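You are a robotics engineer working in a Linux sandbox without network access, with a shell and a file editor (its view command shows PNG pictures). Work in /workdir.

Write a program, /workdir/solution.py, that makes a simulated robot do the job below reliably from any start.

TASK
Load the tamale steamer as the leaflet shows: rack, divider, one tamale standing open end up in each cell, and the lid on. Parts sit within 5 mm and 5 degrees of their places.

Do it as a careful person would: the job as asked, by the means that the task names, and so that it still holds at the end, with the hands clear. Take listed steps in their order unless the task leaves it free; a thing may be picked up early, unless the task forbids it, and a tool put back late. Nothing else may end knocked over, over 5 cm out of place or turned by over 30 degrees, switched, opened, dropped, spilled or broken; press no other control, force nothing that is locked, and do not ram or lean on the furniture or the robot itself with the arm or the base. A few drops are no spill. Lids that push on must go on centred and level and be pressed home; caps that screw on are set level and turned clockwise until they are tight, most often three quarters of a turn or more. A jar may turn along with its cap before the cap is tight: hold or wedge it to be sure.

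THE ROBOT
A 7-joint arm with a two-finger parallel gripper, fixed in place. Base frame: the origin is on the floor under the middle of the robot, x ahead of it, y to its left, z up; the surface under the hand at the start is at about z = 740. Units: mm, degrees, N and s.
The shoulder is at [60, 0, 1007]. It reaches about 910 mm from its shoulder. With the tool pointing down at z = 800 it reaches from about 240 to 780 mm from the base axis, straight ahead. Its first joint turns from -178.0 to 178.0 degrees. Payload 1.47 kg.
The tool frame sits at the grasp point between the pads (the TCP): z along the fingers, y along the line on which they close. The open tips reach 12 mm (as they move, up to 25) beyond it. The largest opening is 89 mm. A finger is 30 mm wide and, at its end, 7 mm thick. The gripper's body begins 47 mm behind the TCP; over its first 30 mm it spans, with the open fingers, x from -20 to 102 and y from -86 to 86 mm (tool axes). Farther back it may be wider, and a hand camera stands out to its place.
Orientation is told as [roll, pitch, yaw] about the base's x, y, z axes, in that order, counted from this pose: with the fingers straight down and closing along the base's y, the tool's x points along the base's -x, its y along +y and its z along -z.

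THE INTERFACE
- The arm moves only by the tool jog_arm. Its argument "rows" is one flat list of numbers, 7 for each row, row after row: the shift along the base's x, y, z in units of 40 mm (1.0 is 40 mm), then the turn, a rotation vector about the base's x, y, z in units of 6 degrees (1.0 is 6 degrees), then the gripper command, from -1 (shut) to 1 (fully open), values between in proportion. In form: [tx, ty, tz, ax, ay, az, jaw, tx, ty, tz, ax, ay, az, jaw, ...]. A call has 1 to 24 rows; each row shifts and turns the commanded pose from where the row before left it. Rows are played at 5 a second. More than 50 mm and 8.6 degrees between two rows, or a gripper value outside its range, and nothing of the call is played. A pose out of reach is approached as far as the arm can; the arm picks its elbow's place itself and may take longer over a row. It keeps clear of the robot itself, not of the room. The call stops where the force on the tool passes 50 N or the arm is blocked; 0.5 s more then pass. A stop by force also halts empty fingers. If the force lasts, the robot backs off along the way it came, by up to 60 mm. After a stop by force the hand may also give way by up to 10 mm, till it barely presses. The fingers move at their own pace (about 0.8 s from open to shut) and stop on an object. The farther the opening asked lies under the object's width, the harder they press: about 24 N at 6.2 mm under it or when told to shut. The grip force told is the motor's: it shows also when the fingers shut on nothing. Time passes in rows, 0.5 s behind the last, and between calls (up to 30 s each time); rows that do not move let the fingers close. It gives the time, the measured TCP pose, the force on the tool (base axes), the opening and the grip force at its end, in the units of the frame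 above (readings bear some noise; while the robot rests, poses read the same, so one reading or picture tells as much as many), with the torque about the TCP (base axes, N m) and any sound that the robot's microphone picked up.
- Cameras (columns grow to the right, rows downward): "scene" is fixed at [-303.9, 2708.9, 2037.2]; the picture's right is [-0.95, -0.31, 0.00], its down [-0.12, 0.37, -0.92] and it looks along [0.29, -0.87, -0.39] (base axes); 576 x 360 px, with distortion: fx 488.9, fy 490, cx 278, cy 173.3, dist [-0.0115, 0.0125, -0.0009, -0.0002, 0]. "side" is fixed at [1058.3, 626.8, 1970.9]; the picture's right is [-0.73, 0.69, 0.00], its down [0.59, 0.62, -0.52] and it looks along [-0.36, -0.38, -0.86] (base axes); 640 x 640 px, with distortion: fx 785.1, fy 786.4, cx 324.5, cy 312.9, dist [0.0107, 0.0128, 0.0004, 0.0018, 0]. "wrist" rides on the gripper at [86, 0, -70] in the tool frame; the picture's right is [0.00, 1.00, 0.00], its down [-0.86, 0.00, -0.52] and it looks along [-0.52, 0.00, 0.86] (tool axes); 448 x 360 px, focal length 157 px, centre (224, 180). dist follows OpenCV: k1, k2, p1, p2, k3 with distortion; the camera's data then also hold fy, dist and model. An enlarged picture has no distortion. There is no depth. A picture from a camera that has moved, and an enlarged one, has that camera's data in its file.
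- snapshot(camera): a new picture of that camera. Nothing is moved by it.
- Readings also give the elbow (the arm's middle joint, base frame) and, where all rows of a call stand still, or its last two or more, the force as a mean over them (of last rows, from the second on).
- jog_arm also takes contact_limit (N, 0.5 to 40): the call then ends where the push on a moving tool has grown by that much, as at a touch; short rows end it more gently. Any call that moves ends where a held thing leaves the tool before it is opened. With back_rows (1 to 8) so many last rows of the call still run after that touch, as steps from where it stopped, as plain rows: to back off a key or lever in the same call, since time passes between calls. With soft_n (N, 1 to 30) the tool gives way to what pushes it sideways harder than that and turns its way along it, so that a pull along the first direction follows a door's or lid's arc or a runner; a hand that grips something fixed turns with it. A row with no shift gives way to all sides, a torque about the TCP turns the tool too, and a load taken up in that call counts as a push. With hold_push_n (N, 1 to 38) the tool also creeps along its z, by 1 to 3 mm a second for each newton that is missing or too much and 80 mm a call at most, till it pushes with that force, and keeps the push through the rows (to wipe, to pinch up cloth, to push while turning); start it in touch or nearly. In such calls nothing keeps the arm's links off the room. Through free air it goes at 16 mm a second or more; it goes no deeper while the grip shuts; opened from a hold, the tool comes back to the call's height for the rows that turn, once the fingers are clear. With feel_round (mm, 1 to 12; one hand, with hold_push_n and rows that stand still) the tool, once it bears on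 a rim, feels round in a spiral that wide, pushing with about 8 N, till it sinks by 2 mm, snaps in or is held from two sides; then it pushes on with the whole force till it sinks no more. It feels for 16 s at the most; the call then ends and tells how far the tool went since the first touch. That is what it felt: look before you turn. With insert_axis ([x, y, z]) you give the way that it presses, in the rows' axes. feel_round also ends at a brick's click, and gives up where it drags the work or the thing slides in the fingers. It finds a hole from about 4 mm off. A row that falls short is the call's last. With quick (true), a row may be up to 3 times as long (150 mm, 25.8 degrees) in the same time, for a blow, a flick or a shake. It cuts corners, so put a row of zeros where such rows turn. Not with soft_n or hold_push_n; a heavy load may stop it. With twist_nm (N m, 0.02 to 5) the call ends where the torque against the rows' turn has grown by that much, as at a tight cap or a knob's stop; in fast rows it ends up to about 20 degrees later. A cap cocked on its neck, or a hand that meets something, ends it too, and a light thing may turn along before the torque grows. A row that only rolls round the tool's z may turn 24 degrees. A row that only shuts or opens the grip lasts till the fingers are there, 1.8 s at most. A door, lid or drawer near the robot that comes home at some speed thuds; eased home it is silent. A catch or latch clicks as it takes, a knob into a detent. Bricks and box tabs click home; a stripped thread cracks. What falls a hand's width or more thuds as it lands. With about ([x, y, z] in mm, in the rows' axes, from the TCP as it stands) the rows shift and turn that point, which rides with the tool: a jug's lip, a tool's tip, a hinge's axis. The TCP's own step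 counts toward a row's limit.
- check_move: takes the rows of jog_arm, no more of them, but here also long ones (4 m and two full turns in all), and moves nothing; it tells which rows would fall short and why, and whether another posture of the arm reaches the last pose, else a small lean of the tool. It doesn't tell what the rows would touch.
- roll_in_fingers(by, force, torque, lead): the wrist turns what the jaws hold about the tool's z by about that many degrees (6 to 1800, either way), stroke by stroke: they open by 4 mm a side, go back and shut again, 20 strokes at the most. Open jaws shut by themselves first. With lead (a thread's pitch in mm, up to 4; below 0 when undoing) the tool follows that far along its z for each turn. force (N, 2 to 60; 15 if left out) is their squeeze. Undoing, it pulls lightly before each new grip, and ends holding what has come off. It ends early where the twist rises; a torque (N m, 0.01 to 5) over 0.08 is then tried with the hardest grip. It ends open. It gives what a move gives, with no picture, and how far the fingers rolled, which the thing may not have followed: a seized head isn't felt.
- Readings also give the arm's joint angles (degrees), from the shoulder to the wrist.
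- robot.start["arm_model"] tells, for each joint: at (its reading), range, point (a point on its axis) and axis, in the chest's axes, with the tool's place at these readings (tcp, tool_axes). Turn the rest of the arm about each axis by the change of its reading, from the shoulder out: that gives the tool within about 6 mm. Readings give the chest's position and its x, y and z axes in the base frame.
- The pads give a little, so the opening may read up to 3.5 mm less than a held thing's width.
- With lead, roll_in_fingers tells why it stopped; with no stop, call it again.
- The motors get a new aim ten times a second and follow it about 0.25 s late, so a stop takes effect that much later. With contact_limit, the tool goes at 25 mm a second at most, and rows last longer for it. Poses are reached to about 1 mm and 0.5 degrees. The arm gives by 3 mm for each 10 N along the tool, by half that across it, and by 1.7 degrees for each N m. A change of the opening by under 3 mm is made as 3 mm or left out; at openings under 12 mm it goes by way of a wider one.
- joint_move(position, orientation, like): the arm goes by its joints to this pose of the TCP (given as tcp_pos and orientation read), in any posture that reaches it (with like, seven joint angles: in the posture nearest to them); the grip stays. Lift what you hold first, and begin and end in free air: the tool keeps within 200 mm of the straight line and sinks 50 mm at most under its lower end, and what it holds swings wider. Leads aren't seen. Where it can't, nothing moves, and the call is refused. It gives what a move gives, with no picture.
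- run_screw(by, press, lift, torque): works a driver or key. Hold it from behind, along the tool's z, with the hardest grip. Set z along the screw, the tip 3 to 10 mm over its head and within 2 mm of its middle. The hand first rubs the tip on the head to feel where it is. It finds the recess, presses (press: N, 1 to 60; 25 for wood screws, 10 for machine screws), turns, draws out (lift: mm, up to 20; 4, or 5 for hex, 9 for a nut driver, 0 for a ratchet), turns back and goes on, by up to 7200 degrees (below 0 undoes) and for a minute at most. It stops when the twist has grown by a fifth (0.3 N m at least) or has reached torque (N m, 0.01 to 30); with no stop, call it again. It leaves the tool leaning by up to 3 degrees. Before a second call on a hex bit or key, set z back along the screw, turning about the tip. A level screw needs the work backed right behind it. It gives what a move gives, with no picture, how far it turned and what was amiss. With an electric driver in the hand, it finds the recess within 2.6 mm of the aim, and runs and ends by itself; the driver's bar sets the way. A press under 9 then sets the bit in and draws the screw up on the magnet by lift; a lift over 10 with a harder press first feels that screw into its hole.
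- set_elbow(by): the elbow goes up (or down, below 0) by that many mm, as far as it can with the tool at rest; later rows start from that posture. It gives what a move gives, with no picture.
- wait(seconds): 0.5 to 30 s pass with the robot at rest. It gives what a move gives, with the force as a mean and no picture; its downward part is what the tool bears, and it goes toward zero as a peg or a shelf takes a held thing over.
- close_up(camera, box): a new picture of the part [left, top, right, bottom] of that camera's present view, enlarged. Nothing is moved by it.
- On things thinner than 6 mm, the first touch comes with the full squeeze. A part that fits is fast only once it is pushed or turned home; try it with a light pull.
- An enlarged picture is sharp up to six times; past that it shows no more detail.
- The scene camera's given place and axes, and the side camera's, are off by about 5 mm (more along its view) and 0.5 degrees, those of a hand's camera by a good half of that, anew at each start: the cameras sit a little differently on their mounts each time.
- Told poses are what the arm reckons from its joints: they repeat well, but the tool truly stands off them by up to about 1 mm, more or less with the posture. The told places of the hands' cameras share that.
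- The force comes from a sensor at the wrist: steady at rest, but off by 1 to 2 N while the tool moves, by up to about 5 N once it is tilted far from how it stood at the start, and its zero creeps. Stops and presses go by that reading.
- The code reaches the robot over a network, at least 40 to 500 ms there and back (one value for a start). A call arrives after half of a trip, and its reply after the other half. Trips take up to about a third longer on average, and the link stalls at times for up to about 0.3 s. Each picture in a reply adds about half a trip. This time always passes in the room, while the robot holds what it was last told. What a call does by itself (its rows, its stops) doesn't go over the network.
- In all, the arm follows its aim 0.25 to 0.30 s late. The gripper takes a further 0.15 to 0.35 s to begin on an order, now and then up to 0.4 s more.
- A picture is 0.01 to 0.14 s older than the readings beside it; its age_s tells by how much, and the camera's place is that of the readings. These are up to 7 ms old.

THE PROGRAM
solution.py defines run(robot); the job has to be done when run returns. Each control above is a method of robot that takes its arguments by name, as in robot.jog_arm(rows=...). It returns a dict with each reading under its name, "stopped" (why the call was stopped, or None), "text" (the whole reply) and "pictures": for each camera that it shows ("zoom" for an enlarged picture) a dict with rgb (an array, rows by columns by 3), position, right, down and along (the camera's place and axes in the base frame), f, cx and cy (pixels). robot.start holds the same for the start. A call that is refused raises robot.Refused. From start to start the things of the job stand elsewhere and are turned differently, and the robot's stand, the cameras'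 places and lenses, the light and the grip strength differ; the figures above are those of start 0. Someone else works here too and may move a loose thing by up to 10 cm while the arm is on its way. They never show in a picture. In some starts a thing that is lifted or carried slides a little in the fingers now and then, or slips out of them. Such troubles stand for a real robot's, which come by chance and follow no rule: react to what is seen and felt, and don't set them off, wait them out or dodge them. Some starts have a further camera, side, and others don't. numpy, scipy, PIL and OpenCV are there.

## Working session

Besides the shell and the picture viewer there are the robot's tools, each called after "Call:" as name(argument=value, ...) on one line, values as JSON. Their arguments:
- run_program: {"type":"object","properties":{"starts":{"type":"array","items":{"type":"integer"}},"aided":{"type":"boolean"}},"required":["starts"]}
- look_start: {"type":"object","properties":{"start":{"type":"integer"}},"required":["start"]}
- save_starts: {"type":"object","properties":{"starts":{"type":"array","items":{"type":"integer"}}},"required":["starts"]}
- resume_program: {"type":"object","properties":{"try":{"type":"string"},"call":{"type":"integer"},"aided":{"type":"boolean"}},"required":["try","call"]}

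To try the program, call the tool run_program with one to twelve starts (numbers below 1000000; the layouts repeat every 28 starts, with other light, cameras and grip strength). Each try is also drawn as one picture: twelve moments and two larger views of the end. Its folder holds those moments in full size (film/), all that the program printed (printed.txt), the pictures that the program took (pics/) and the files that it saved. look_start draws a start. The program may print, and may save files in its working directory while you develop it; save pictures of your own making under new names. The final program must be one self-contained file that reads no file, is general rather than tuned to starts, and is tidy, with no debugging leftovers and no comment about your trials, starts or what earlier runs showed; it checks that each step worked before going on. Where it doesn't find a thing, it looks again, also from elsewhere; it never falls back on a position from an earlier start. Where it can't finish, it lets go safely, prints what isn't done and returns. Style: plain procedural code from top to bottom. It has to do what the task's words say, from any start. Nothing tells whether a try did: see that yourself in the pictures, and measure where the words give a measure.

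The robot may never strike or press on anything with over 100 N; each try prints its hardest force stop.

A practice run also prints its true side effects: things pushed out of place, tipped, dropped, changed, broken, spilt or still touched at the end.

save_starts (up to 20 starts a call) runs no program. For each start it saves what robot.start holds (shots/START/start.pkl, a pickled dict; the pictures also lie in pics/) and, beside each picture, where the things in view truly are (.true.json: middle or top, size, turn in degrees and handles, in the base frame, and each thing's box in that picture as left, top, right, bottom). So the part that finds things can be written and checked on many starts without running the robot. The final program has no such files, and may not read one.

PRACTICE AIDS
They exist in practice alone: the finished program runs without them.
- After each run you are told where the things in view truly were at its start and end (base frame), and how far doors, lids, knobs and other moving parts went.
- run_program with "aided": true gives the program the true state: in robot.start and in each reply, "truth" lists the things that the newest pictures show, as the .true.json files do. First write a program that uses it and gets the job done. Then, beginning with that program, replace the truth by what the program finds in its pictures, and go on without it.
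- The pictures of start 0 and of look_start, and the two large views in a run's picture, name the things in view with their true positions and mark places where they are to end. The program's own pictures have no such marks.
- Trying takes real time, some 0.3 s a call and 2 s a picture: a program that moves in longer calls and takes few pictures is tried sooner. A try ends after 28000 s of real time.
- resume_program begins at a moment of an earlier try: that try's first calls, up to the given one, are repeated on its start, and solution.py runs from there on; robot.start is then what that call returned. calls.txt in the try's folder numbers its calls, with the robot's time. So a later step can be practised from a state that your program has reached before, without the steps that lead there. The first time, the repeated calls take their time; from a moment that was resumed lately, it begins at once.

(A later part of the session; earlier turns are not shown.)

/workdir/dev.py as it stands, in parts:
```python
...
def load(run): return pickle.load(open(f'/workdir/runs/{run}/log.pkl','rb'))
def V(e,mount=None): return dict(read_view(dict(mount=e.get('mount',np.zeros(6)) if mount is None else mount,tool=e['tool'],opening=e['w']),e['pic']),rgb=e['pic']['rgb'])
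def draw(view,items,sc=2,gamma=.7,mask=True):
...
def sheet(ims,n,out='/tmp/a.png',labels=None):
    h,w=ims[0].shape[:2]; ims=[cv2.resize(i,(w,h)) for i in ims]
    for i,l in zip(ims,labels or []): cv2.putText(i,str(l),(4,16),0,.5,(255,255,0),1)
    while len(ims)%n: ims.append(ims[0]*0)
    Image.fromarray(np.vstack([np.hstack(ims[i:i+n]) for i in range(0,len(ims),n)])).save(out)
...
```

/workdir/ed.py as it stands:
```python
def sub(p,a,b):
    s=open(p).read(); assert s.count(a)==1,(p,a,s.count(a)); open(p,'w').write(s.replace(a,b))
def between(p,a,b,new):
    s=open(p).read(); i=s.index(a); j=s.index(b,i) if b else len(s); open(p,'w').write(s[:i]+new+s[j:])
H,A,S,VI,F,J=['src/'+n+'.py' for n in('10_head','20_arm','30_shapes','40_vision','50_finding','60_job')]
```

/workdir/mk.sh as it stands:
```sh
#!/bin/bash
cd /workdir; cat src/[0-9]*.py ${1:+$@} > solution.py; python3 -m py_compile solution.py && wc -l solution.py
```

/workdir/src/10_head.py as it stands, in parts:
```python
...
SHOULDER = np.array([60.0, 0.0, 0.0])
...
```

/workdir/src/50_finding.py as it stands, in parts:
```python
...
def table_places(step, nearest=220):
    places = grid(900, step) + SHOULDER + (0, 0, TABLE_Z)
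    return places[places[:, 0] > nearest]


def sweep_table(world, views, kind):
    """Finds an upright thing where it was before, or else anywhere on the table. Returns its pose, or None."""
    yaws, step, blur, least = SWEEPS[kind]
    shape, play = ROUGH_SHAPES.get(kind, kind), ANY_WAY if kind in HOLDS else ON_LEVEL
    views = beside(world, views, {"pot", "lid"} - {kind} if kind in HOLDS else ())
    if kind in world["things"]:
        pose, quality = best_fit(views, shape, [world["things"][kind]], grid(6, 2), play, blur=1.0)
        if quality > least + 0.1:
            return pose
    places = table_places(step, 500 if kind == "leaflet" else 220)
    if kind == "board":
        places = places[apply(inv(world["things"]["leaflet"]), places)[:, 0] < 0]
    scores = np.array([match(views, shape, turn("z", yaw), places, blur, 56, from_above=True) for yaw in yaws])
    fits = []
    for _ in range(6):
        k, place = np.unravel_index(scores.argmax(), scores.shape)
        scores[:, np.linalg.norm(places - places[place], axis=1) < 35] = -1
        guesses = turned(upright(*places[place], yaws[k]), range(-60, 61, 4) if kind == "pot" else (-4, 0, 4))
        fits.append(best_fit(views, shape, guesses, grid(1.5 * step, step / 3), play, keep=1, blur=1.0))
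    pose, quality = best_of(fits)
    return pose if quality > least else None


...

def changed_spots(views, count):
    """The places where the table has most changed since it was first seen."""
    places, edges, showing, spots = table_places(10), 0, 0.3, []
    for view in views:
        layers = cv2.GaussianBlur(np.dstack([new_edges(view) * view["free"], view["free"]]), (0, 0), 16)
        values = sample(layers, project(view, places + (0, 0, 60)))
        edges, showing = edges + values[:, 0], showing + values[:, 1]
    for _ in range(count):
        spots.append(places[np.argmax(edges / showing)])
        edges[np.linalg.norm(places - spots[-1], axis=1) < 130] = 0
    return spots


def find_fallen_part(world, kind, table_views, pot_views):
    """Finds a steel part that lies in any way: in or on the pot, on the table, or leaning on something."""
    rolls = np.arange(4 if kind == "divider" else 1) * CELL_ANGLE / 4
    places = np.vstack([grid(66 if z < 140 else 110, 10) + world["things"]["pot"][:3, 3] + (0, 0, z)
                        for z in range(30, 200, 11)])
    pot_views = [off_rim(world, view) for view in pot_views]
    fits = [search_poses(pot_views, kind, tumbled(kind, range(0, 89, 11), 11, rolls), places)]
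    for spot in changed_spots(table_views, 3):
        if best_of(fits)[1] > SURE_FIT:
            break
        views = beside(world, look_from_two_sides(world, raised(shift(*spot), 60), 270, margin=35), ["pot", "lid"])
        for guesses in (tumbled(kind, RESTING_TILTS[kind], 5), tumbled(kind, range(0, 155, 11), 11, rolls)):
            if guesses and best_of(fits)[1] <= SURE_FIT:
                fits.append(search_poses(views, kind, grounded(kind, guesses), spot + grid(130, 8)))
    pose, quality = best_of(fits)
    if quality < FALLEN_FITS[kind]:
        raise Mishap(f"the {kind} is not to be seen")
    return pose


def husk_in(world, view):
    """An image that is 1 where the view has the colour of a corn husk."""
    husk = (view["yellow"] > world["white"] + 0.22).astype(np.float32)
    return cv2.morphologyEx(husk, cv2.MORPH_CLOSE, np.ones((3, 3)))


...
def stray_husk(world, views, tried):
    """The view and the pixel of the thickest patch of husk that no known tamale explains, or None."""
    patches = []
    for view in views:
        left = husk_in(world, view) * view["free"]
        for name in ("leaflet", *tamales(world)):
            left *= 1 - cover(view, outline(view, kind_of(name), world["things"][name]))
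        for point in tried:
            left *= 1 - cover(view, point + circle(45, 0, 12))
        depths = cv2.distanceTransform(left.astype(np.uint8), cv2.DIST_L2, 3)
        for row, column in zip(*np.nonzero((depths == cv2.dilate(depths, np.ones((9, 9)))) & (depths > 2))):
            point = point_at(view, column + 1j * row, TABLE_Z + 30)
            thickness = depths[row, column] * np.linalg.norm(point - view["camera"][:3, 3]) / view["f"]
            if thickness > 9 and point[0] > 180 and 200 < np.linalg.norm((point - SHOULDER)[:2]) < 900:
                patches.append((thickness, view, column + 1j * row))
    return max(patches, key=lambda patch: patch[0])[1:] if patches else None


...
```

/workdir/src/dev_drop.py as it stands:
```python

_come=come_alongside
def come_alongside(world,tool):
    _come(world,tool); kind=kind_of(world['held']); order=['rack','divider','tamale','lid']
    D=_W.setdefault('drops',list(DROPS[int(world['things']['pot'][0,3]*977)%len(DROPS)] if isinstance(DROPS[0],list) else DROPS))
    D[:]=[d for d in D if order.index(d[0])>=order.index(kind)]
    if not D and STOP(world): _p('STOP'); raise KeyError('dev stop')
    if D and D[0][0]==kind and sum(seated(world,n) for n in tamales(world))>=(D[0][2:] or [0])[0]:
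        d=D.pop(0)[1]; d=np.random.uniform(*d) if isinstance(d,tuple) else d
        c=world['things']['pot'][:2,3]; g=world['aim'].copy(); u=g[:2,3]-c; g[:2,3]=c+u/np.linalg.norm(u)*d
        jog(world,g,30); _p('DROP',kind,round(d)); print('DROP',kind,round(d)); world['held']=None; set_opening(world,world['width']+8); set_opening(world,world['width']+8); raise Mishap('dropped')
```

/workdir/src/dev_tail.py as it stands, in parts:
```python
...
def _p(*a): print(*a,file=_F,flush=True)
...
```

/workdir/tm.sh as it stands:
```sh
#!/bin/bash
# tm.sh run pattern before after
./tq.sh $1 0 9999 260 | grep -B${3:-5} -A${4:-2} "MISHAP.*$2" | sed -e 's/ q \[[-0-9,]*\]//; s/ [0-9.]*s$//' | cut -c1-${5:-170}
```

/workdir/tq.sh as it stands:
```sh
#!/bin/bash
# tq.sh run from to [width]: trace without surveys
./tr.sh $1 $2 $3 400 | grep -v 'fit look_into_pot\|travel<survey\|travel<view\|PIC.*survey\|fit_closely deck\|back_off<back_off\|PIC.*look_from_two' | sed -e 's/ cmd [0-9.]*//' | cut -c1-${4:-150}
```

View /workdir/runs/023_start32/film.png

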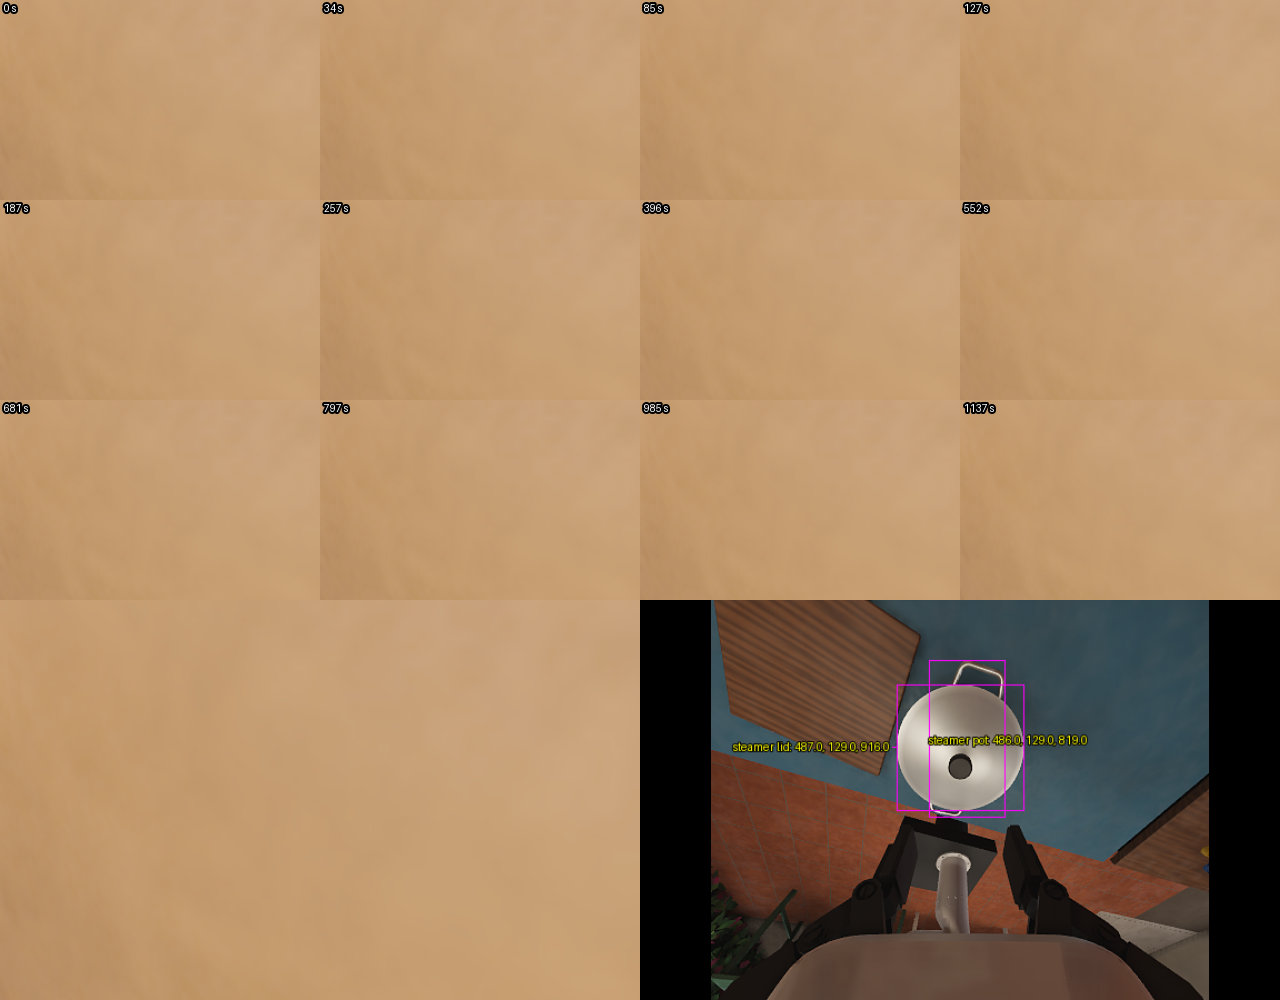

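```bash
cd /workdir && grep -B32 -A3 "camera can" runs/023_start32/trace.txt | grep -v "travel<" | cut -c1-190; cat > /tmp/t.py <<'EOF'
exec(open('/workdir/dev.py').read())
L=load('023_start32')
idx=[i for i,e in enumerate(L) if 257<=e['n']<=300]
print([(i,L[i]['n'],L[i]['tag'][:25]) for i in idx])
ims=[]
for i in idx[:6]:
    e=L[i]; v=V(e); im=draw(v,[],sc=1,mask=False); h=husk_in(dict(white=e['white']),v)*v['free']
    for c in cv2.findContours(h.astype(np.uint8),cv2.RETR_LIST,cv2.CHAIN_APPROX_SIMPLE)[0]: cv2.polylines(im,[c],True,(255,0,0),1)
    ims.append(im)
sheet(ims,3,labels=idx)
print([(t['centre'],t['tilt']) for t in L[idx[0]]['truth'] if 'tamale' in t['name']])
EOF
python3 /tmp/t.py
```

```text
266 PIC 51 survey<find_everything<persist
269 PIC 52 survey<find_everything<persist
    fit sweep_table pot q 0.79 [486.5, 128.7, 740.0] err [0.5, -0.3, 0.0] yaw -0.0 tilt 0.0/0 0.0s
    fit sweep_table lid q 0.84 [425.6, -423.6, 740.8] err [2.6, -2.6, 0.8] yaw 0.0 tilt 0.5/0 0.0s
    fit find_flat_tamales tamale q 0.48 [431.0, 482.9, 768.3] err [3.0, -0.1, 0.3] yaw 0.7 tilt 90.0/90 0.5s
    fit find_flat_tamales tamale q 0.58 [572.1, 425.2, 768.4] err [2.1, 1.2, 0.4] yaw 0.5 tilt 90.0/90 0.4s
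    fit find_flat_tamales tamale q 0.37 [428.3, -843.6, 756.5] err [-121.7, -976.6, -70.5] yaw -13.1 tilt 90.0/0 0.4s
    fit find_flat_tamales tamale q 0.51 [561.8, 347.6, 768.4] err [1.8, 0.6, 0.4] yaw 0.5 tilt 90.0/90 0.4s
    fit find_flat_tamales tamale q 0.43 [440.6, 560.9, 768.5] err [1.6, 0.9, 0.5] yaw 0.6 tilt 89.9/90 0.5s
    fit find_flat_tamales tamale q 0.53 [582.0, 502.9, 768.5] err [2.0, 0.9, 0.5] yaw 0.5 tilt 89.9/90 0.4s
    fit find_flat_tamales tamale q 0.51 [561.8, 347.5, 768.4] err [1.8, 0.5, 0.4] yaw 0.6 tilt 90.0/90 0.4s
273 PIC 53 look_from_two_sides<look_into_pot<find_everything
280 PIC 54 look_from_two_sides<look_into_pot<find_everything
    fit look_into_pot pot q 0.67 [485.3, 129.0, 740.0] err [-0.7, -0.0, 0.0] yaw -0.1 tilt 0.0/0 0.1s
    fit look_into_pot tamale q 0.59 [550.1, 134.1, 827.0] err [0.1, 1.1, -0.0] yaw 2.6 tilt 0.0/0 0.1s
    fit look_into_pot tamale q 0.16 [512.3, 177.3, 827.0] err [-37.7, 44.3, -0.0] yaw 60.7 tilt 0.0/0 0.1s
    fit look_into_pot tamale q 0.09 [473.9, 187.7, 827.0] err [-76.1, 54.7, -0.0] yaw -77.4 tilt 0.0/0 0.1s
    fit look_into_pot tamale q 0.04 [434.4, 153.6, 827.0] err [-115.6, 20.6, -0.0] yaw -17.2 tilt 0.0/0 0.1s
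    fit look_into_pot tamale q 0.09 [439.7, 97.5, 827.0] err [-110.3, -35.5, -0.0] yaw 15.4 tilt 0.0/0 0.1s
    fit look_into_pot tamale q 0.08 [471.2, 66.7, 827.0] err [-78.8, -66.3, -0.0] yaw 76.6 tilt 0.0/0 0.1s
    fit look_into_pot tamale q 0.18 [528.8, 89.1, 827.0] err [-21.2, -43.9, -0.0] yaw -50.6 tilt 0.0/0 0.1s
MISHAP the camera can't be brought over a thing
281 437.5 jog<back_off<back_off [488.5, 78.6, 1013.2] [0.0, 0.1, -88.4] F [-0.1, 0.0, 0.2] w 88.8 0.0 cmd 88.8 q [13, -8, -3, 118, 0, 70, -81] 
282 438.8 set_opening<back_off<back_off [488.5, 78.6, 1013.2] [0.0, 0.1, -88.4] F [0.0, 0.0, 0.2] w 88.8 0.1 cmd 88.8 q [13, -8, -3, 118, 0, 70, -81] 
[(50, 264, 'survey<find_everything<pe'), (51, 266, 'survey<find_everything<pe'), (52, 269, 'survey<find_everything<pe'), (53, 273, 'look_from_two_sides<look_'), (54, 280, 'look_from_two_sides<look_'), (55, 286, 'survey<find_everything<pe'), (56, 289, 'survey<find_everything<pe'), (57, 292, 'survey<find_everything<pe'), (58, 296, 'look_from_two_sides<look_')]
[([439.0, 560.0, 768.0], 90), ([428.0, 483.0, 768.0], 90), ([539.0, 276.0, 809.0], 0), ([550.0, 133.0, 827.0], 0), ([580.0, 502.0, 768.0], 90), ([570.0, 424.0, 768.0], 90), ([560.0, 347.0, 768.0], 90)]
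```

View /tmp/a.png

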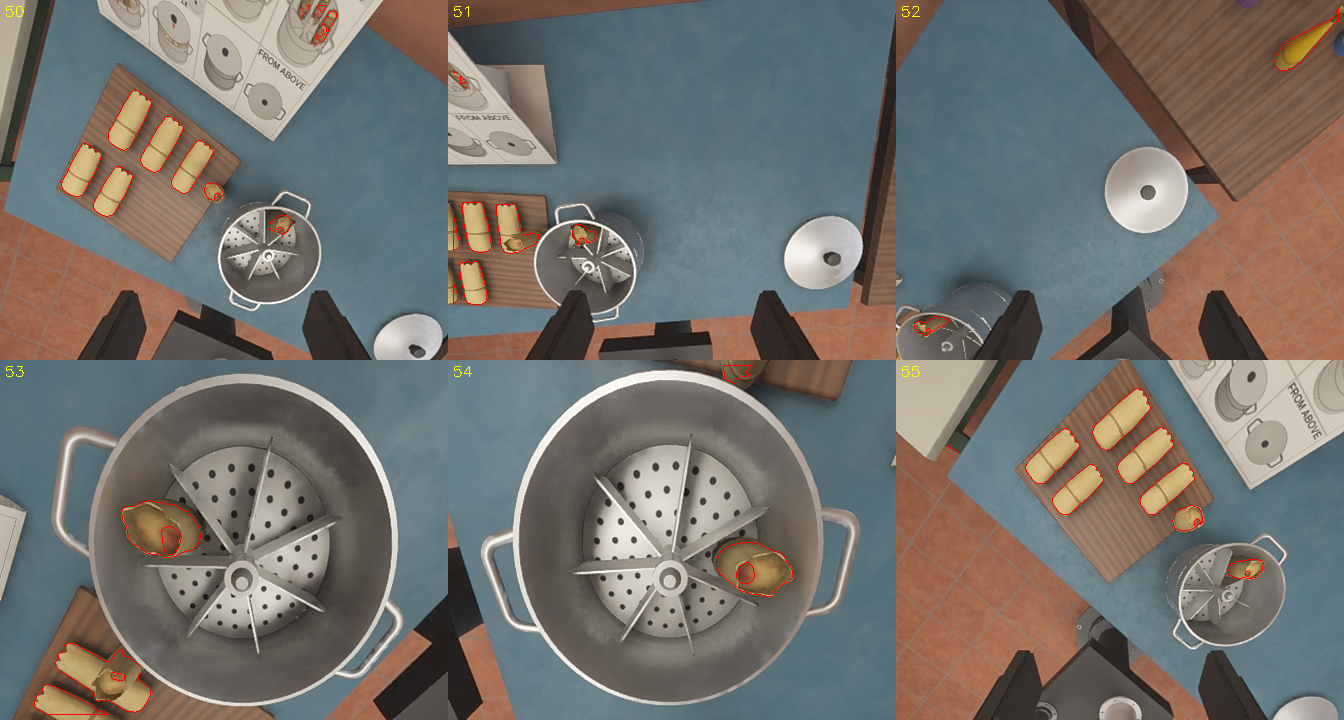

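```bash
cd /workdir && cat > /tmp/e.py <<'EOF'
exec(open('/workdir/ed.py').read())
sub(F,'''def sweep_table(world''','''def along_the_way(world, start, points, reach):
    """Which of the points lie within reach of the way from a pose to the pot, as a thing that fell on it would."""
    way = np.linspace(start[:2, 3], world["things"]["pot"][:2, 3], 20)
    return np.linalg.norm(points[..., None, :2] - way, axis=-1).min(-1) < reach


def sweep_table(world''')
sub(F,'''def changed_spots(views, count):
    """The places where the table has most changed since it was first seen."""
    places, edges, showing, spots = table_places(10), 0, 0.3, []
''','''def changed_spots(views, places, count):
    """Those of the places where the table has most changed since it was first seen."""
    edges, showing, spots = 0, 0.3, []
''')
sub(F,'''    for spot in changed_spots(table_views, 3):
''','''    places = table_places(10)
    for spot in changed_spots(table_views, places[along_the_way(world, world["places"][kind], places, 280)], 3):
''')
sub(F,'''            if thickness > 9 and point[0] > 180 and 200 < np.linalg.norm((point - SHOULDER)[:2]) < 900:
''','''            if thickness > 9 and point[0] > 180 and along_the_way(world, world["things"]["board"], point, 320):
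''')
EOF
python3 /tmp/e.py; cat > /tmp/d.py <<'EOF'
DROPS=[[('divider',(60,110)),('lid',(60,120))],[('divider',(110,200)),('lid',(20,70))],[('rack',(110,200)),('divider',(15,60)),('lid',(110,180))]]
STOP=lambda w:False
EOF
cat >> /tmp/d.py <<'EOF'
_fill=fill_cells
def fill_cells(world): _p('SKIP tamales')
EOF
./mk.sh src/dev_tail.py /tmp/d.py src/dev_drop.py
```

```text
1559 solution.py
```

Call:
run_program(starts=[56,57,58,59,60,61,62,63], aided=true)

```text
start 56: the program ran to its end; ended at 447 s after 260 calls; force stops 0; side effects: none; picture: runs/024_start56/film.png
truly, at the start (base frame, mm): steamer pot middle [524.0, 69.0, 819.0], turned -2.0 degrees; steamer rack middle [436.0, -146.0, 814.0], turned -96.0 degrees; steamer divider middle [703.0, -171.0, 796.0], turned -70.0 degrees; husk tamale middle [414.0, 470.0, 768.0], turned -85.0 degrees; husk tamale middle [420.0, 392.0, 768.0], turned -85.0 degrees; husk tamale middle [427.0, 314.0, 768.0], turned -85.0 degrees; husk tamale middle [434.0, 237.0, 768.0], turned -85.0 degrees; husk tamale middle [564.0, 444.0, 768.0], turned -85.0 degrees; husk tamale middle [571.0, 366.0, 768.0], turned -85.0 degrees; husk tamale middle [578.0, 288.0, 768.0], turned -85.0 degrees; steamer lid middle [480.0, -446.0, 766.0], turned 140.0 degrees; tamale board middle [499.0, 360.0, 746.0], turned -85.0 degrees
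truly, at the end (base frame, mm): steamer pot middle [524.0, 70.0, 819.0], turned -2.0 degrees; steamer rack middle [525.0, 69.0, 818.0], turned -2.0 degrees; steamer divider middle [522.0, 73.0, 826.0], turned -52.0 degrees; husk tamale middle [414.0, 470.0, 768.0], turned -85.0 degrees; husk tamale middle [420.0, 392.0, 768.0], turned -85.0 degrees; husk tamale middle [427.0, 314.0, 768.0], turned -85.0 degrees; husk tamale middle [434.0, 237.0, 768.0], turned -85.0 degrees; husk tamale middle [564.0, 444.0, 768.0], turned -85.0 degrees; husk tamale middle [571.0, 366.0, 768.0], turned -85.0 degrees; husk tamale middle [578.0, 288.0, 768.0], turned -85.0 degrees; steamer lid middle [525.0, 69.0, 916.0], turned 178.0 degrees
DROP divider 166
Mishap: dropped.
DROP lid 28
Mishap: dropped.
The steamer is loaded.

start 57: the program ran to its end; ended at 783 s after 422 calls; force stops 0; side effects: none; picture: runs/024_start57/film.png
truly, at the start (base frame, mm): steamer pot middle [580.0, 2.0, 819.0], turned -3.0 degrees; steamer rack middle [527.0, -213.0, 814.0], turned -91.0 degrees; steamer divider middle [758.0, -236.0, 796.0], turned -84.0 degrees; husk tamale middle [520.0, 416.0, 768.0], turned -94.0 degrees; husk tamale middle [514.0, 338.0, 768.0], turned -94.0 degrees; husk tamale middle [508.0, 260.0, 768.0], turned -94.0 degrees; husk tamale middle [502.0, 183.0, 768.0], turned -94.0 degrees; husk tamale middle [664.0, 366.0, 768.0], turned -94.0 degrees; husk tamale middle [659.0, 288.0, 768.0], turned -94.0 degrees; husk tamale middle [653.0, 211.0, 768.0], turned -94.0 degrees; steamer lid middle [509.0, -453.0, 766.0], turned -11.0 degrees
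truly, at the end (base frame, mm): steamer pot middle [580.0, 7.0, 819.0], turned -3.0 degrees; steamer rack middle [580.0, 11.0, 820.0], turned -3.0 degrees; steamer divider middle [579.0, 5.0, 900.0], turned -49.0 degrees; husk tamale middle [520.0, 416.0, 768.0], turned -94.0 degrees; husk tamale middle [514.0, 338.0, 768.0], turned -94.0 degrees; husk tamale middle [508.0, 260.0, 768.0], turned -94.0 degrees; husk tamale middle [502.0, 183.0, 768.0], turned -94.0 degrees; steamer lid middle [509.0, -453.0, 766.0], turned -11.0 degrees; tamale board middle [586.0, 294.0, 746.0], turned -94.0 degrees
DROP rack 185
Mishap: dropped.
DROP divider 35
Mishap: dropped.
Mishap: the divider can't be taken as it lies.
Mishap: the divider can't be taken as it lies.
Mishap: the divider can't be taken as it lies.
Mishap: the divider can't be taken as it lies.
Mishap: the divider can't be taken as it lies.
Mishap: the divider can't be taken as it lies.
Mishap: the divider can't be taken as it lies.
Mishap: the divider can't be taken as it lies.
Mishap: the divider can't be taken as it lies.
Mishap: the divider can't be taken as it lies.
Mishap: the divider can't be taken as it lies.
Stopped, as it went wrong too often. Not done: divider, tamales, lid.

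start 58: the program ran to its end; ended at 1418 s after 659 calls; force stops 0; side effects: none; picture: runs/024_start58/film.png
truly, at the start (base frame, mm): steamer pot middle [425.0, 7.0, 819.0], turned -1.0 degrees; steamer rack middle [365.0, -202.0, 814.0], turned -180.0 degrees; steamer divider middle [725.0, -187.0, 796.0], turned 77.0 degrees; husk tamale middle [357.0, 447.0, 768.0], turned -83.0 degrees; husk tamale middle [367.0, 370.0, 768.0], turned -83.0 degrees; husk tamale middle [377.0, 292.0, 768.0], turned -83.0 degrees; husk tamale middle [386.0, 215.0, 768.0], turned -83.0 degrees; husk tamale middle [509.0, 427.0, 768.0], turned -83.0 degrees; husk tamale middle [519.0, 349.0, 768.0], turned -83.0 degrees; husk tamale middle [528.0, 272.0, 768.0], turned -83.0 degrees; steamer lid middle [414.0, -483.0, 766.0], turned -42.0 degrees
truly, at the end (base frame, mm): steamer pot middle [425.0, 7.0, 819.0], turned -1.0 degrees; steamer rack middle [422.0, 7.0, 818.0], turned 179.0 degrees; steamer divider middle [496.0, 113.0, 912.0], turned -127.0 degrees; steamer lid middle [414.0, -483.0, 766.0], turned -42.0 degrees
DROP divider 67
Mishap: dropped.
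Mishap: the divider is not where it should be.
Mishap: the divider is not where it should be.
Mishap: the divider is not where it should be.
Mishap: the divider is not where it should be.
Mishap: the divider is not where it should be.
Mishap: the divider is not where it should be.
Mishap: the divider is not where it should be.
Mishap: the divider is not where it should be.
Mishap: the divider can't be taken as it lies.
Mishap: the divider can't be taken as it lies.
Mishap: the divider can't be taken as it lies.
Stopped, as it went wrong too often. Not done: divider, tamales, lid.

start 59: the program ran to its end; ended at 757 s after 479 calls; force stops 0; side effects: none; picture: runs/024_start59/film.png
truly, at the start (base frame, mm): steamer pot middle [612.0, 110.0, 819.0], turned -4.0 degrees; steamer rack middle [496.0, -119.0, 814.0], turned -169.0 degrees; steamer divider middle [754.0, -118.0, 796.0], turned 91.0 degrees; husk tamale middle [490.0, 543.0, 768.0], turned -89.0 degrees; husk tamale middle [492.0, 465.0, 768.0], turned -89.0 degrees; husk tamale middle [493.0, 387.0, 768.0], turned -89.0 degrees; husk tamale middle [495.0, 309.0, 768.0], turned -89.0 degrees; husk tamale middle [639.0, 506.0, 768.0], turned -89.0 degrees; husk tamale middle [641.0, 428.0, 768.0], turned -89.0 degrees; husk tamale middle [642.0, 350.0, 768.0], turned -89.0 degrees; steamer lid middle [581.0, -371.0, 766.0], turned -17.0 degrees
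truly, at the end (base frame, mm): steamer pot middle [613.0, 112.0, 819.0], turned -4.0 degrees; steamer rack middle [614.0, 112.0, 818.0], turned 176.0 degrees; steamer divider middle [615.0, 108.0, 826.0], turned 99.0 degrees; husk tamale middle [490.0, 543.0, 768.0], turned -89.0 degrees; husk tamale middle [492.0, 465.0, 768.0], turned -89.0 degrees; husk tamale middle [493.0, 387.0, 768.0], turned -89.0 degrees; husk tamale middle [495.0, 309.0, 768.0], turned -89.0 degrees; husk tamale middle [639.0, 506.0, 768.0], turned -89.0 degrees; husk tamale middle [641.0, 428.0, 768.0], turned -89.0 degrees; husk tamale middle [642.0, 350.0, 768.0], turned -89.0 degrees; steamer lid middle [584.0, -20.0, 839.0], turned 8.0 degrees
DROP rack 173
Mishap: dropped.
DROP divider 54
Mishap: dropped.
Mishap: the lid slipped out of the fingers.
DROP lid 143
Mishap: dropped.
Mishap: the lid can't be taken as it lies.
Mishap: the lid can't be taken as it lies.
Mishap: the lid can't be taken as it lies.
Mishap: the lid can't be taken as it lies.
Mishap: the lid can't be taken as it lies.
Mishap: the lid can't be taken as it lies.
Mishap: the lid can't be taken as it lies.
Mishap: the lid can't be taken as it lies.
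Mishap: the lid can't be taken as it lies.
Mishap: the lid can't be taken as it lies.
Stopped, as it went wrong too often. Not done: lid.

start 60: the program ran to its end; ended at 650 s after 369 calls; force stops 0; side effects: steamer rack is still touched; picture: runs/024_start60/film.png
truly, at the start (base frame, mm): steamer pot middle [486.0, 129.0, 819.0], turned 5.0 degrees; steamer rack middle [437.0, -164.0, 814.0], turned 6.0 degrees; steamer divider middle [730.0, -115.0, 796.0], turned 157.0 degrees; husk tamale middle [439.0, 560.0, 768.0], turned -98.0 degrees; husk tamale middle [428.0, 483.0, 768.0], turned -98.0 degrees; husk tamale middle [418.0, 405.0, 768.0], turned -98.0 degrees; husk tamale middle [408.0, 328.0, 768.0], turned -98.0 degrees; husk tamale middle [580.0, 502.0, 768.0], turned -98.0 degrees; husk tamale middle [570.0, 424.0, 768.0], turned -98.0 degrees; husk tamale middle [560.0, 347.0, 768.0], turned -98.0 degrees; steamer lid middle [423.0, -421.0, 766.0], turned 103.0 degrees
truly, at the end (base frame, mm): steamer pot middle [485.0, 132.0, 819.0], turned 5.0 degrees; steamer rack middle [161.0, -177.0, 662.0], turned -172.0 degrees; steamer divider middle [730.0, -115.0, 796.0], turned 157.0 degrees; husk tamale middle [439.0, 560.0, 768.0], turned -98.0 degrees; husk tamale middle [428.0, 483.0, 768.0], turned -98.0 degrees; husk tamale middle [418.0, 405.0, 768.0], turned -98.0 degrees; husk tamale middle [408.0, 328.0, 768.0], turned -98.0 degrees; husk tamale middle [580.0, 502.0, 768.0], turned -98.0 degrees; husk tamale middle [570.0, 424.0, 768.0], turned -98.0 degrees; husk tamale middle [560.0, 347.0, 768.0], turned -98.0 degrees; steamer lid middle [423.0, -421.0, 766.0], turned 103.0 degrees
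DROP rack 168
Mishap: dropped.
Mishap: it found no way there; nothing moved.
Mishap: the camera can't be brought over a thing.
Mishap: it found no way there; nothing moved.
Mishap: the camera can't be brought over a thing.
Mishap: the camera can't be brought over a thing.
Mishap: the camera can't be brought over a thing.
Mishap: it found no way there; nothing moved.
Mishap: the camera can't be brought over a thing.
Mishap: it found no way there; nothing moved.
Mishap: the camera can't be brought over a thing.
Mishap: it found no way there; nothing moved.
Stopped, as it went wrong too often. Not done: rack, divider, tamales, lid.

start 61: the program ran to its end; ended at 554 s after 357 calls; force stops 0; side effects: none; picture: runs/024_start61/film.png
truly, at the start (base frame, mm): steamer pot middle [492.0, 63.0, 819.0], turned -5.0 degrees; steamer rack middle [362.0, -199.0, 814.0], turned -88.0 degrees; steamer divider middle [673.0, -176.0, 796.0], turned -73.0 degrees; husk tamale middle [363.0, 482.0, 768.0], turned -84.0 degrees; husk tamale middle [371.0, 404.0, 768.0], turned -84.0 degrees; husk tamale middle [380.0, 327.0, 768.0], turned -84.0 degrees; husk tamale middle [388.0, 249.0, 768.0], turned -84.0 degrees; husk tamale middle [514.0, 459.0, 768.0], turned -84.0 degrees; husk tamale middle [523.0, 381.0, 768.0], turned -84.0 degrees; husk tamale middle [531.0, 304.0, 768.0], turned -84.0 degrees; steamer lid middle [607.0, -454.0, 766.0], turned 11.0 degrees; tamale board middle [450.0, 373.0, 746.0], turned -84.0 degrees
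truly, at the end (base frame, mm): steamer pot middle [492.0, 63.0, 819.0], turned -5.0 degrees; steamer rack middle [492.0, 64.0, 818.0], turned -5.0 degrees; steamer divider middle [643.0, -23.0, 822.0], turned -147.0 degrees; husk tamale middle [363.0, 482.0, 768.0], turned -84.0 degrees; husk tamale middle [371.0, 404.0, 768.0], turned -84.0 degrees; husk tamale middle [380.0, 327.0, 768.0], turned -84.0 degrees; husk tamale middle [388.0, 249.0, 768.0], turned -84.0 degrees; husk tamale middle [514.0, 459.0, 768.0], turned -84.0 degrees; husk tamale middle [523.0, 381.0, 768.0], turned -84.0 degrees; husk tamale middle [531.0, 304.0, 768.0], turned -84.0 degrees; steamer lid middle [607.0, -454.0, 766.0], turned 11.0 degrees; tamale board middle [450.0, 373.0, 746.0], turned -84.0 degrees
DROP divider 98
Mishap: dropped.
Mishap: the divider can't be taken as it lies.
Mishap: the divider can't be taken as it lies.
Mishap: the divider can't be taken as it lies.
Mishap: the divider can't be taken as it lies.
Mishap: the divider can't be taken as it lies.
Mishap: the divider can't be taken as it lies.
Mishap: the divider can't be taken as it lies.
Mishap: the divider can't be taken as it lies.
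Mishap: the divider can't be taken as it lies.
Mishap: the divider can't be taken as it lies.
Mishap: the divider can't be taken as it lies.
Stopped, as it went wrong too often. Not done: divider, tamales, lid.

start 62: the program ran to its end; ended at 547 s after 297 calls; force stops 0; side effects: none; picture: runs/024_start62/film.png
truly, at the start (base frame, mm): steamer pot middle [493.0, 49.0, 819.0], turned -5.0 degrees; steamer rack middle [398.0, -212.0, 814.0], turned 15.0 degrees; steamer divider middle [643.0, -170.0, 796.0], turned -175.0 degrees; husk tamale middle [424.0, 465.0, 768.0], turned -91.0 degrees; husk tamale middle [423.0, 387.0, 768.0], turned -91.0 degrees; husk tamale middle [422.0, 309.0, 768.0], turned -91.0 degrees; husk tamale middle [421.0, 231.0, 768.0], turned -91.0 degrees; husk tamale middle [571.0, 424.0, 768.0], turned -91.0 degrees; husk tamale middle [570.0, 346.0, 768.0], turned -91.0 degrees; husk tamale middle [569.0, 268.0, 768.0], turned -91.0 degrees; steamer lid middle [491.0, -481.0, 766.0], turned 4.0 degrees; tamale board middle [497.0, 347.0, 746.0], turned -91.0 degrees
truly, at the end (base frame, mm): steamer pot middle [493.0, 49.0, 819.0], turned -5.0 degrees; husk tamale middle [424.0, 465.0, 768.0], turned -91.0 degrees; husk tamale middle [423.0, 387.0, 768.0], turned -91.0 degrees; husk tamale middle [422.0, 309.0, 768.0], turned -91.0 degrees; husk tamale middle [421.0, 231.0, 768.0], turned -91.0 degrees; husk tamale middle [571.0, 424.0, 768.0], turned -91.0 degrees; husk tamale middle [570.0, 346.0, 768.0], turned -91.0 degrees; husk tamale middle [569.0, 268.0, 768.0], turned -91.0 degrees; steamer lid middle [494.0, 49.0, 916.0], turned 102.0 degrees
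Mishap: the rack slipped out of the fingers.
DROP divider 156
Mishap: dropped.
DROP lid 61
Mishap: dropped.
The steamer is loaded.

start 63: the program ran to its end; ended at 940 s after 510 calls; force stops 0; side effects: none; picture: runs/024_start63/film.png
truly, at the start (base frame, mm): steamer pot middle [494.0, -6.0, 819.0], turned 1.0 degrees; steamer rack middle [374.0, -229.0, 814.0], turned -90.0 degrees; steamer divider middle [654.0, -217.0, 796.0], turned -89.0 degrees; husk tamale middle [402.0, 254.0, 768.0], turned -80.0 degrees; husk tamale middle [416.0, 177.0, 768.0], turned -80.0 degrees; husk tamale middle [541.0, 319.0, 768.0], turned -80.0 degrees; steamer lid middle [447.0, -464.0, 766.0], turned -176.0 degrees
truly, at the end (base frame, mm): steamer pot middle [494.0, -5.0, 819.0], turned 1.0 degrees; steamer rack middle [530.0, -205.0, 840.0], turned -7.0 degrees; steamer divider middle [661.0, -232.0, 796.0], turned -70.0 degrees; steamer lid middle [447.0, -464.0, 766.0], turned -176.0 degrees
DROP rack 180
Mishap: dropped.
Mishap: there is no clear way for the arm.
Mishap: there is no clear way for the arm.
Mishap: there is no clear way for the arm.
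Mishap: there is no clear way for the arm.
Mishap: there is no clear way for the arm.
Mishap: there is no clear way for the arm.
Mishap: there is no clear way for the arm.
Mishap: there is no clear way for the arm.
Mishap: there is no clear way for the arm.
Mishap: there is no clear way for the arm.
Mishap: there is no clear way for the arm.
Stopped, as it went wrong too often. Not done: rack, divider, tamales, lid.
```

```bash
cd /workdir && cat > /tmp/t.py <<'EOF'
exec(open('/workdir/dev.py').read())
ims=[];lab=[]
for run,kind in (('024_start57','divider'),('024_start58','divider'),('024_start59','lid'),('024_start60','rack'),('024_start61','divider'),('024_start63','rack')):
    L=load(run); idx=[i for i,e in enumerate(L) if e['tag'].startswith('look_from_two')][-2:]
    if run=='024_start60': idx=[i for i,e in enumerate(L) if e['tag'].startswith('survey')][-2:]
    for i in idx:
        e=L[i]; P=[f[2] for f in L[idx[-1]]['fits'] if f[1]==kind]; Q=[f[3] for f in L[idx[-1]]['fits'] if f[1]==kind]
        ims.append(draw(V(e),[(kind,P[int(np.argmax(Q))])] if P else [],sc=1,mask=False)); lab.append(f'{run} {i}')
    print(run,[(t['centre'],t['tilt']) for t in e['truth'] if t['name'].endswith(kind)])
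sheet(ims,4,labels=lab)
EOF
python3 /tmp/t.py
```

```text
024_start57 [([579.0, 5.0, 900.0], 49)]
024_start58 [([496.0, 113.0, 912.0], 95)]
024_start59 [([584.0, -20.0, 839.0], 72)]
024_start60 [([161.0, -177.0, 662.0], 101)]
024_start61 [([643.0, -23.0, 822.0], 90)]
024_start63 [([529.0, -205.0, 840.0], 25)]
```

View /tmp/a.png

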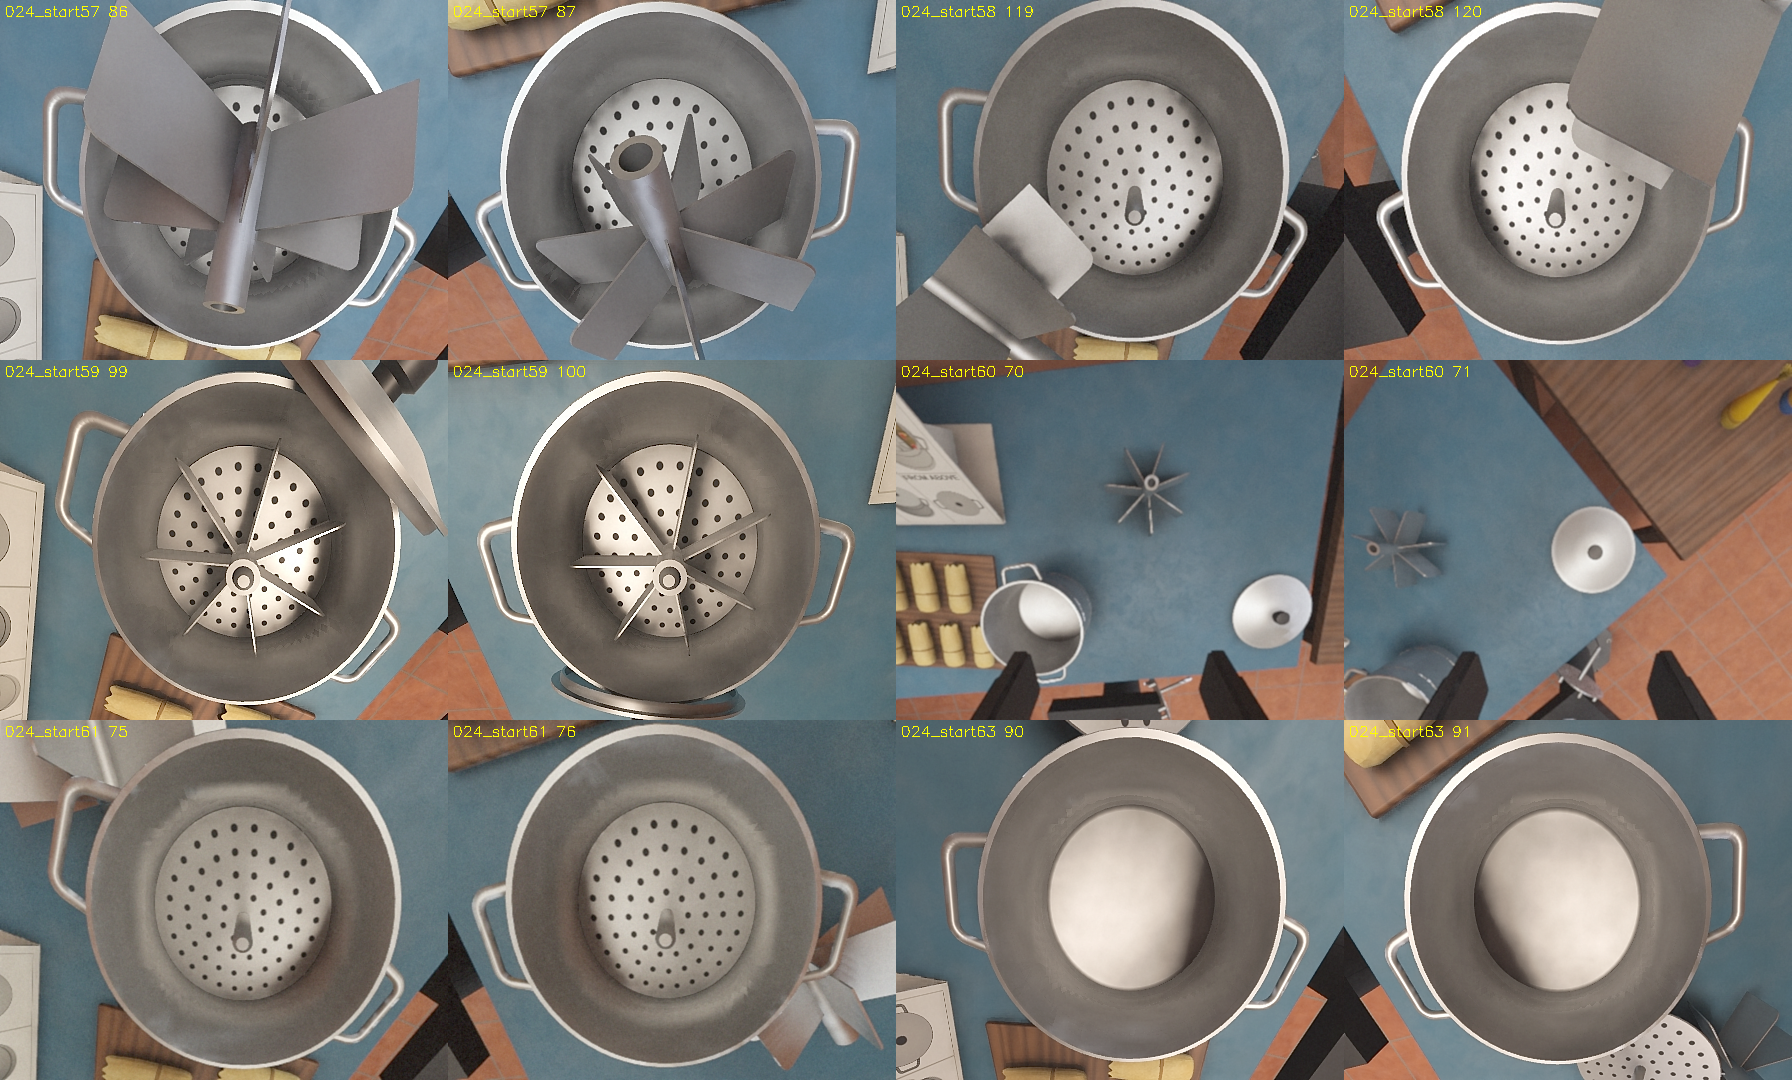

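```bash
cd /workdir && for d in runs/01[3-9]* runs/02[034]*; do grep -B1 "MISHAP.*slipped" $d/trace.txt 2>/dev/null | grep -v '^--' | paste - - | sed -e "s|^|$(basename $d) |" | awk '{print $1,$2,$4,$5,$6,$7,$(NF-5)}'; done | awk '{k[$NF]++; if ($NF!="tamale") print} END {for (i in k) print i,k[i]}'; ls -d runs/01[3-9]* runs/02[034]* | wc -l; ./tm.sh 024_start63 "no clear way" 5 0 170 | head -8; grep "search " runs/024_start{57,58,59,61}/trace.txt | awk 'NR%4==0' | cut -c1-170 | head -24
```

```text
014_start2 37 travel<put_down<move [425.3, -9.6, 1062.1] rack
016_start7 35 jog<pick_up<move [374.0, -227.2, 932.4] rack
019_start28 36 jog<pick_up<move [435.0, -147.1, 931.8] rack
019_start35 37 jog<pick_up<move [372.6, -228.7, 932.9] rack
020_start30 36 jog<pick_up<move [364.7, -203.0, 932.6] rack
020_start30 63 jog<lower<put_down [421.1, 7.4, 951.6] rack
020_start38 43 jog<lower<put_down [456.5, -1.0, 1018.2] rack
023_start32 644 travel<come_alongside<put_down [520.1, -263.7, 922.5] lid
023_start32 676 travel<come_alongside<put_down [551.9, -176.6, 921.0] lid
024_start59 200 jog<pick_up<move [581.6, -371.0, 846.2] lid
024_start62 63 jog<pick_up<move [396.9, -212.4, 930.9] rack
tamale 16
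lid 3
rack 8
43
113 209.6 jog<take_hold<pick_up [489.9,-223.2,897.7] [-25.8,6.6,126.6] F [0.2,0.4,0.2] w 43.6 0.1 
114 PIC 23 inspect<take_hold<pick_up
    fit fit_closely rack q 0.70 [548.8,-198.3,770.8] err [36.0,45.9,-0.2] yaw -0.6 tilt 26.6/27
115 212.5 set_opening<take_hold<pick_up [489.7,-223.3,897.8] [-25.8,6.6,126.6] F [0.0,0.3,0.2] w 13.5 27.6 
116 214.2 jog<pick_up<move [489.6,-223.1,948.0] [-25.7,6.6,126.6] F [-0.1,0.2,-1.1] w 13.5 28.0 
MISHAP there is no clear way for the arm
--
152 280.7 jog<take_hold<pick_up [495.5,-212.2,901.4] [-22.2,12.0,125.2] F [0.2,0.4,0.0] w 43.9 0.1 
runs/024_start57/trace.txt:    search divider 114 q 0.29 [481.0, -347.0, 816.0] tilt 84 truth [([579.0, 5.0, 900.0], 49)]
runs/024_start58/trace.txt:    search divider 736 q 0.42 [365.0, 36.0, 854.0] tilt 64 truth [([435.0, 4.0, 904.0], 73)]
runs/024_start58/trace.txt:    search divider 1348 q 0.54 [590.0, 263.0, 836.0] tilt 104 truth [([435.0, 4.0, 904.0], 73)]
runs/024_start58/trace.txt:    search divider 114 q 0.21 [445.0, 7.0, 812.0] tilt 93 truth [([435.0, 4.0, 904.0], 73)]
runs/024_start58/trace.txt:    search divider 114 q 0.52 [435.0, -3.0, 826.0] tilt 87 truth [([435.0, 4.0, 904.0], 73)]
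runs/024_start58/trace.txt:    search divider 1348 q 0.53 [290.0, -41.0, 849.0] tilt 111 truth [([435.0, 4.0, 904.0], 73)]
runs/024_start58/trace.txt:    search divider 1348 q 0.51 [278.0, -398.0, 833.0] tilt 107 truth [([435.0, 4.0, 904.0], 73)]
runs/024_start58/trace.txt:    search divider 114 q 0.51 [433.0, -1.0, 834.0] tilt 87 truth [([478.0, 87.0, 913.0], 91)]
runs/024_start58/trace.txt:    search divider 114 q 0.38 [409.0, 15.0, 806.0] tilt 90 truth [([478.0, 87.0, 913.0], 91)]
runs/024_start58/trace.txt:    search divider 736 q 0.41 [372.0, 36.0, 867.0] tilt 65 truth [([483.0, 93.0, 909.0], 91)]
runs/024_start58/trace.txt:    search divider 1348 q 0.55 [593.0, 273.0, 825.0] tilt 103 truth [([483.0, 93.0, 909.0], 91)]
runs/024_start58/trace.txt:    search divider 114 q 0.38 [407.0, 256.0, 804.0] tilt 93 truth [([483.0, 93.0, 909.0], 91)]
runs/024_start59/trace.txt:    search rack 184 q 0.19 [613.0, 111.0, 724.0] tilt 5 truth [([579.0, -81.0, 841.0], 44)]
runs/024_start59/trace.txt:    search lid 184 q 0.44 [611.0, 108.0, 738.0] tilt 11 truth [([584.0, -20.0, 839.0], 72)]
```

```bash
cd /workdir && export OMP_NUM_THREADS=1 OPENBLAS_NUM_THREADS=1; for s in 57 59 61; do echo == $s; grep -A60 "^DROP" runs/024_start$s/trace.txt | tail -60 | grep "search \|plan \|MISHAP\|sweep_table \(div\|lid\|deck\)" | cut -c1-170 | head -8;  tail -45 runs/024_start$s/trace.txt | grep "search \|plan \|MISHAP\|sweep_table \(div\|lid\|deck\)" | cut -c1-170; done
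```

```text
== 57
MISHAP dropped
    fit sweep_table lid q 0.82 [509.6, -454.2, 739.3] err [0.6, -1.2, -0.7] yaw -0.0 tilt 0.7/0 0.0s
    search divider 736 q 0.41 [633.0, 92.0, 927.0] tilt 65 truth [([579.0, 5.0, 900.0], 49)]
    search divider 114 q 0.24 [593.0, 1.0, 809.0] tilt 93 truth [([579.0, 5.0, 900.0], 49)]
    search divider 1348 q 0.46 [408.0, -40.0, 858.0] tilt 115 truth [([579.0, 5.0, 900.0], 49)]
    plan divider None 0.5s
MISHAP the divider can't be taken as it lies
    fit sweep_table lid q 0.82 [509.5, -453.9, 739.6] err [0.5, -0.9, -0.4] yaw -0.0 tilt 0.6/0 0.0s
    plan divider None 0.6s
MISHAP the divider can't be taken as it lies
== 59
MISHAP dropped
    search lid 184 q 0.44 [611.0, 108.0, 738.0] tilt 11 truth [([584.0, -20.0, 839.0], 72)]
    search lid 337 q 0.63 [586.0, -14.0, 835.0] tilt 109 truth [([584.0, -20.0, 839.0], 72)]
    fit sweep_table lid q 0.61 [588.7, -13.1, 835.1] err [1.2, 31.9, 4.3] yaw -0.0 tilt 108.9/72 0.0s
    plan lid None 0.0s
MISHAP the lid can't be taken as it lies
== 61
MISHAP dropped
    fit sweep_table lid q 0.85 [609.7, -455.6, 740.7] err [2.7, -1.6, 0.7] yaw -0.0 tilt 0.8/0 0.0s
    search divider 736 q 0.32 [523.0, 26.0, 803.0] tilt 70 truth [([643.0, -23.0, 822.0], 90)]
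    search divider 114 q 0.57 [606.0, 79.0, 808.0] tilt 81 truth [([643.0, -23.0, 822.0], 90)]
    plan divider None 0.9s
MISHAP the divider can't be taken as it lies
    plan divider None 0.7s
MISHAP the divider can't be taken as it lies
    fit sweep_table lid q 0.85 [609.6, -455.1, 741.1] err [2.6, -1.1, 1.1] yaw -0.0 tilt 0.8/0 0.0s
    plan divider None 0.6s
MISHAP the divider can't be taken as it lies
```

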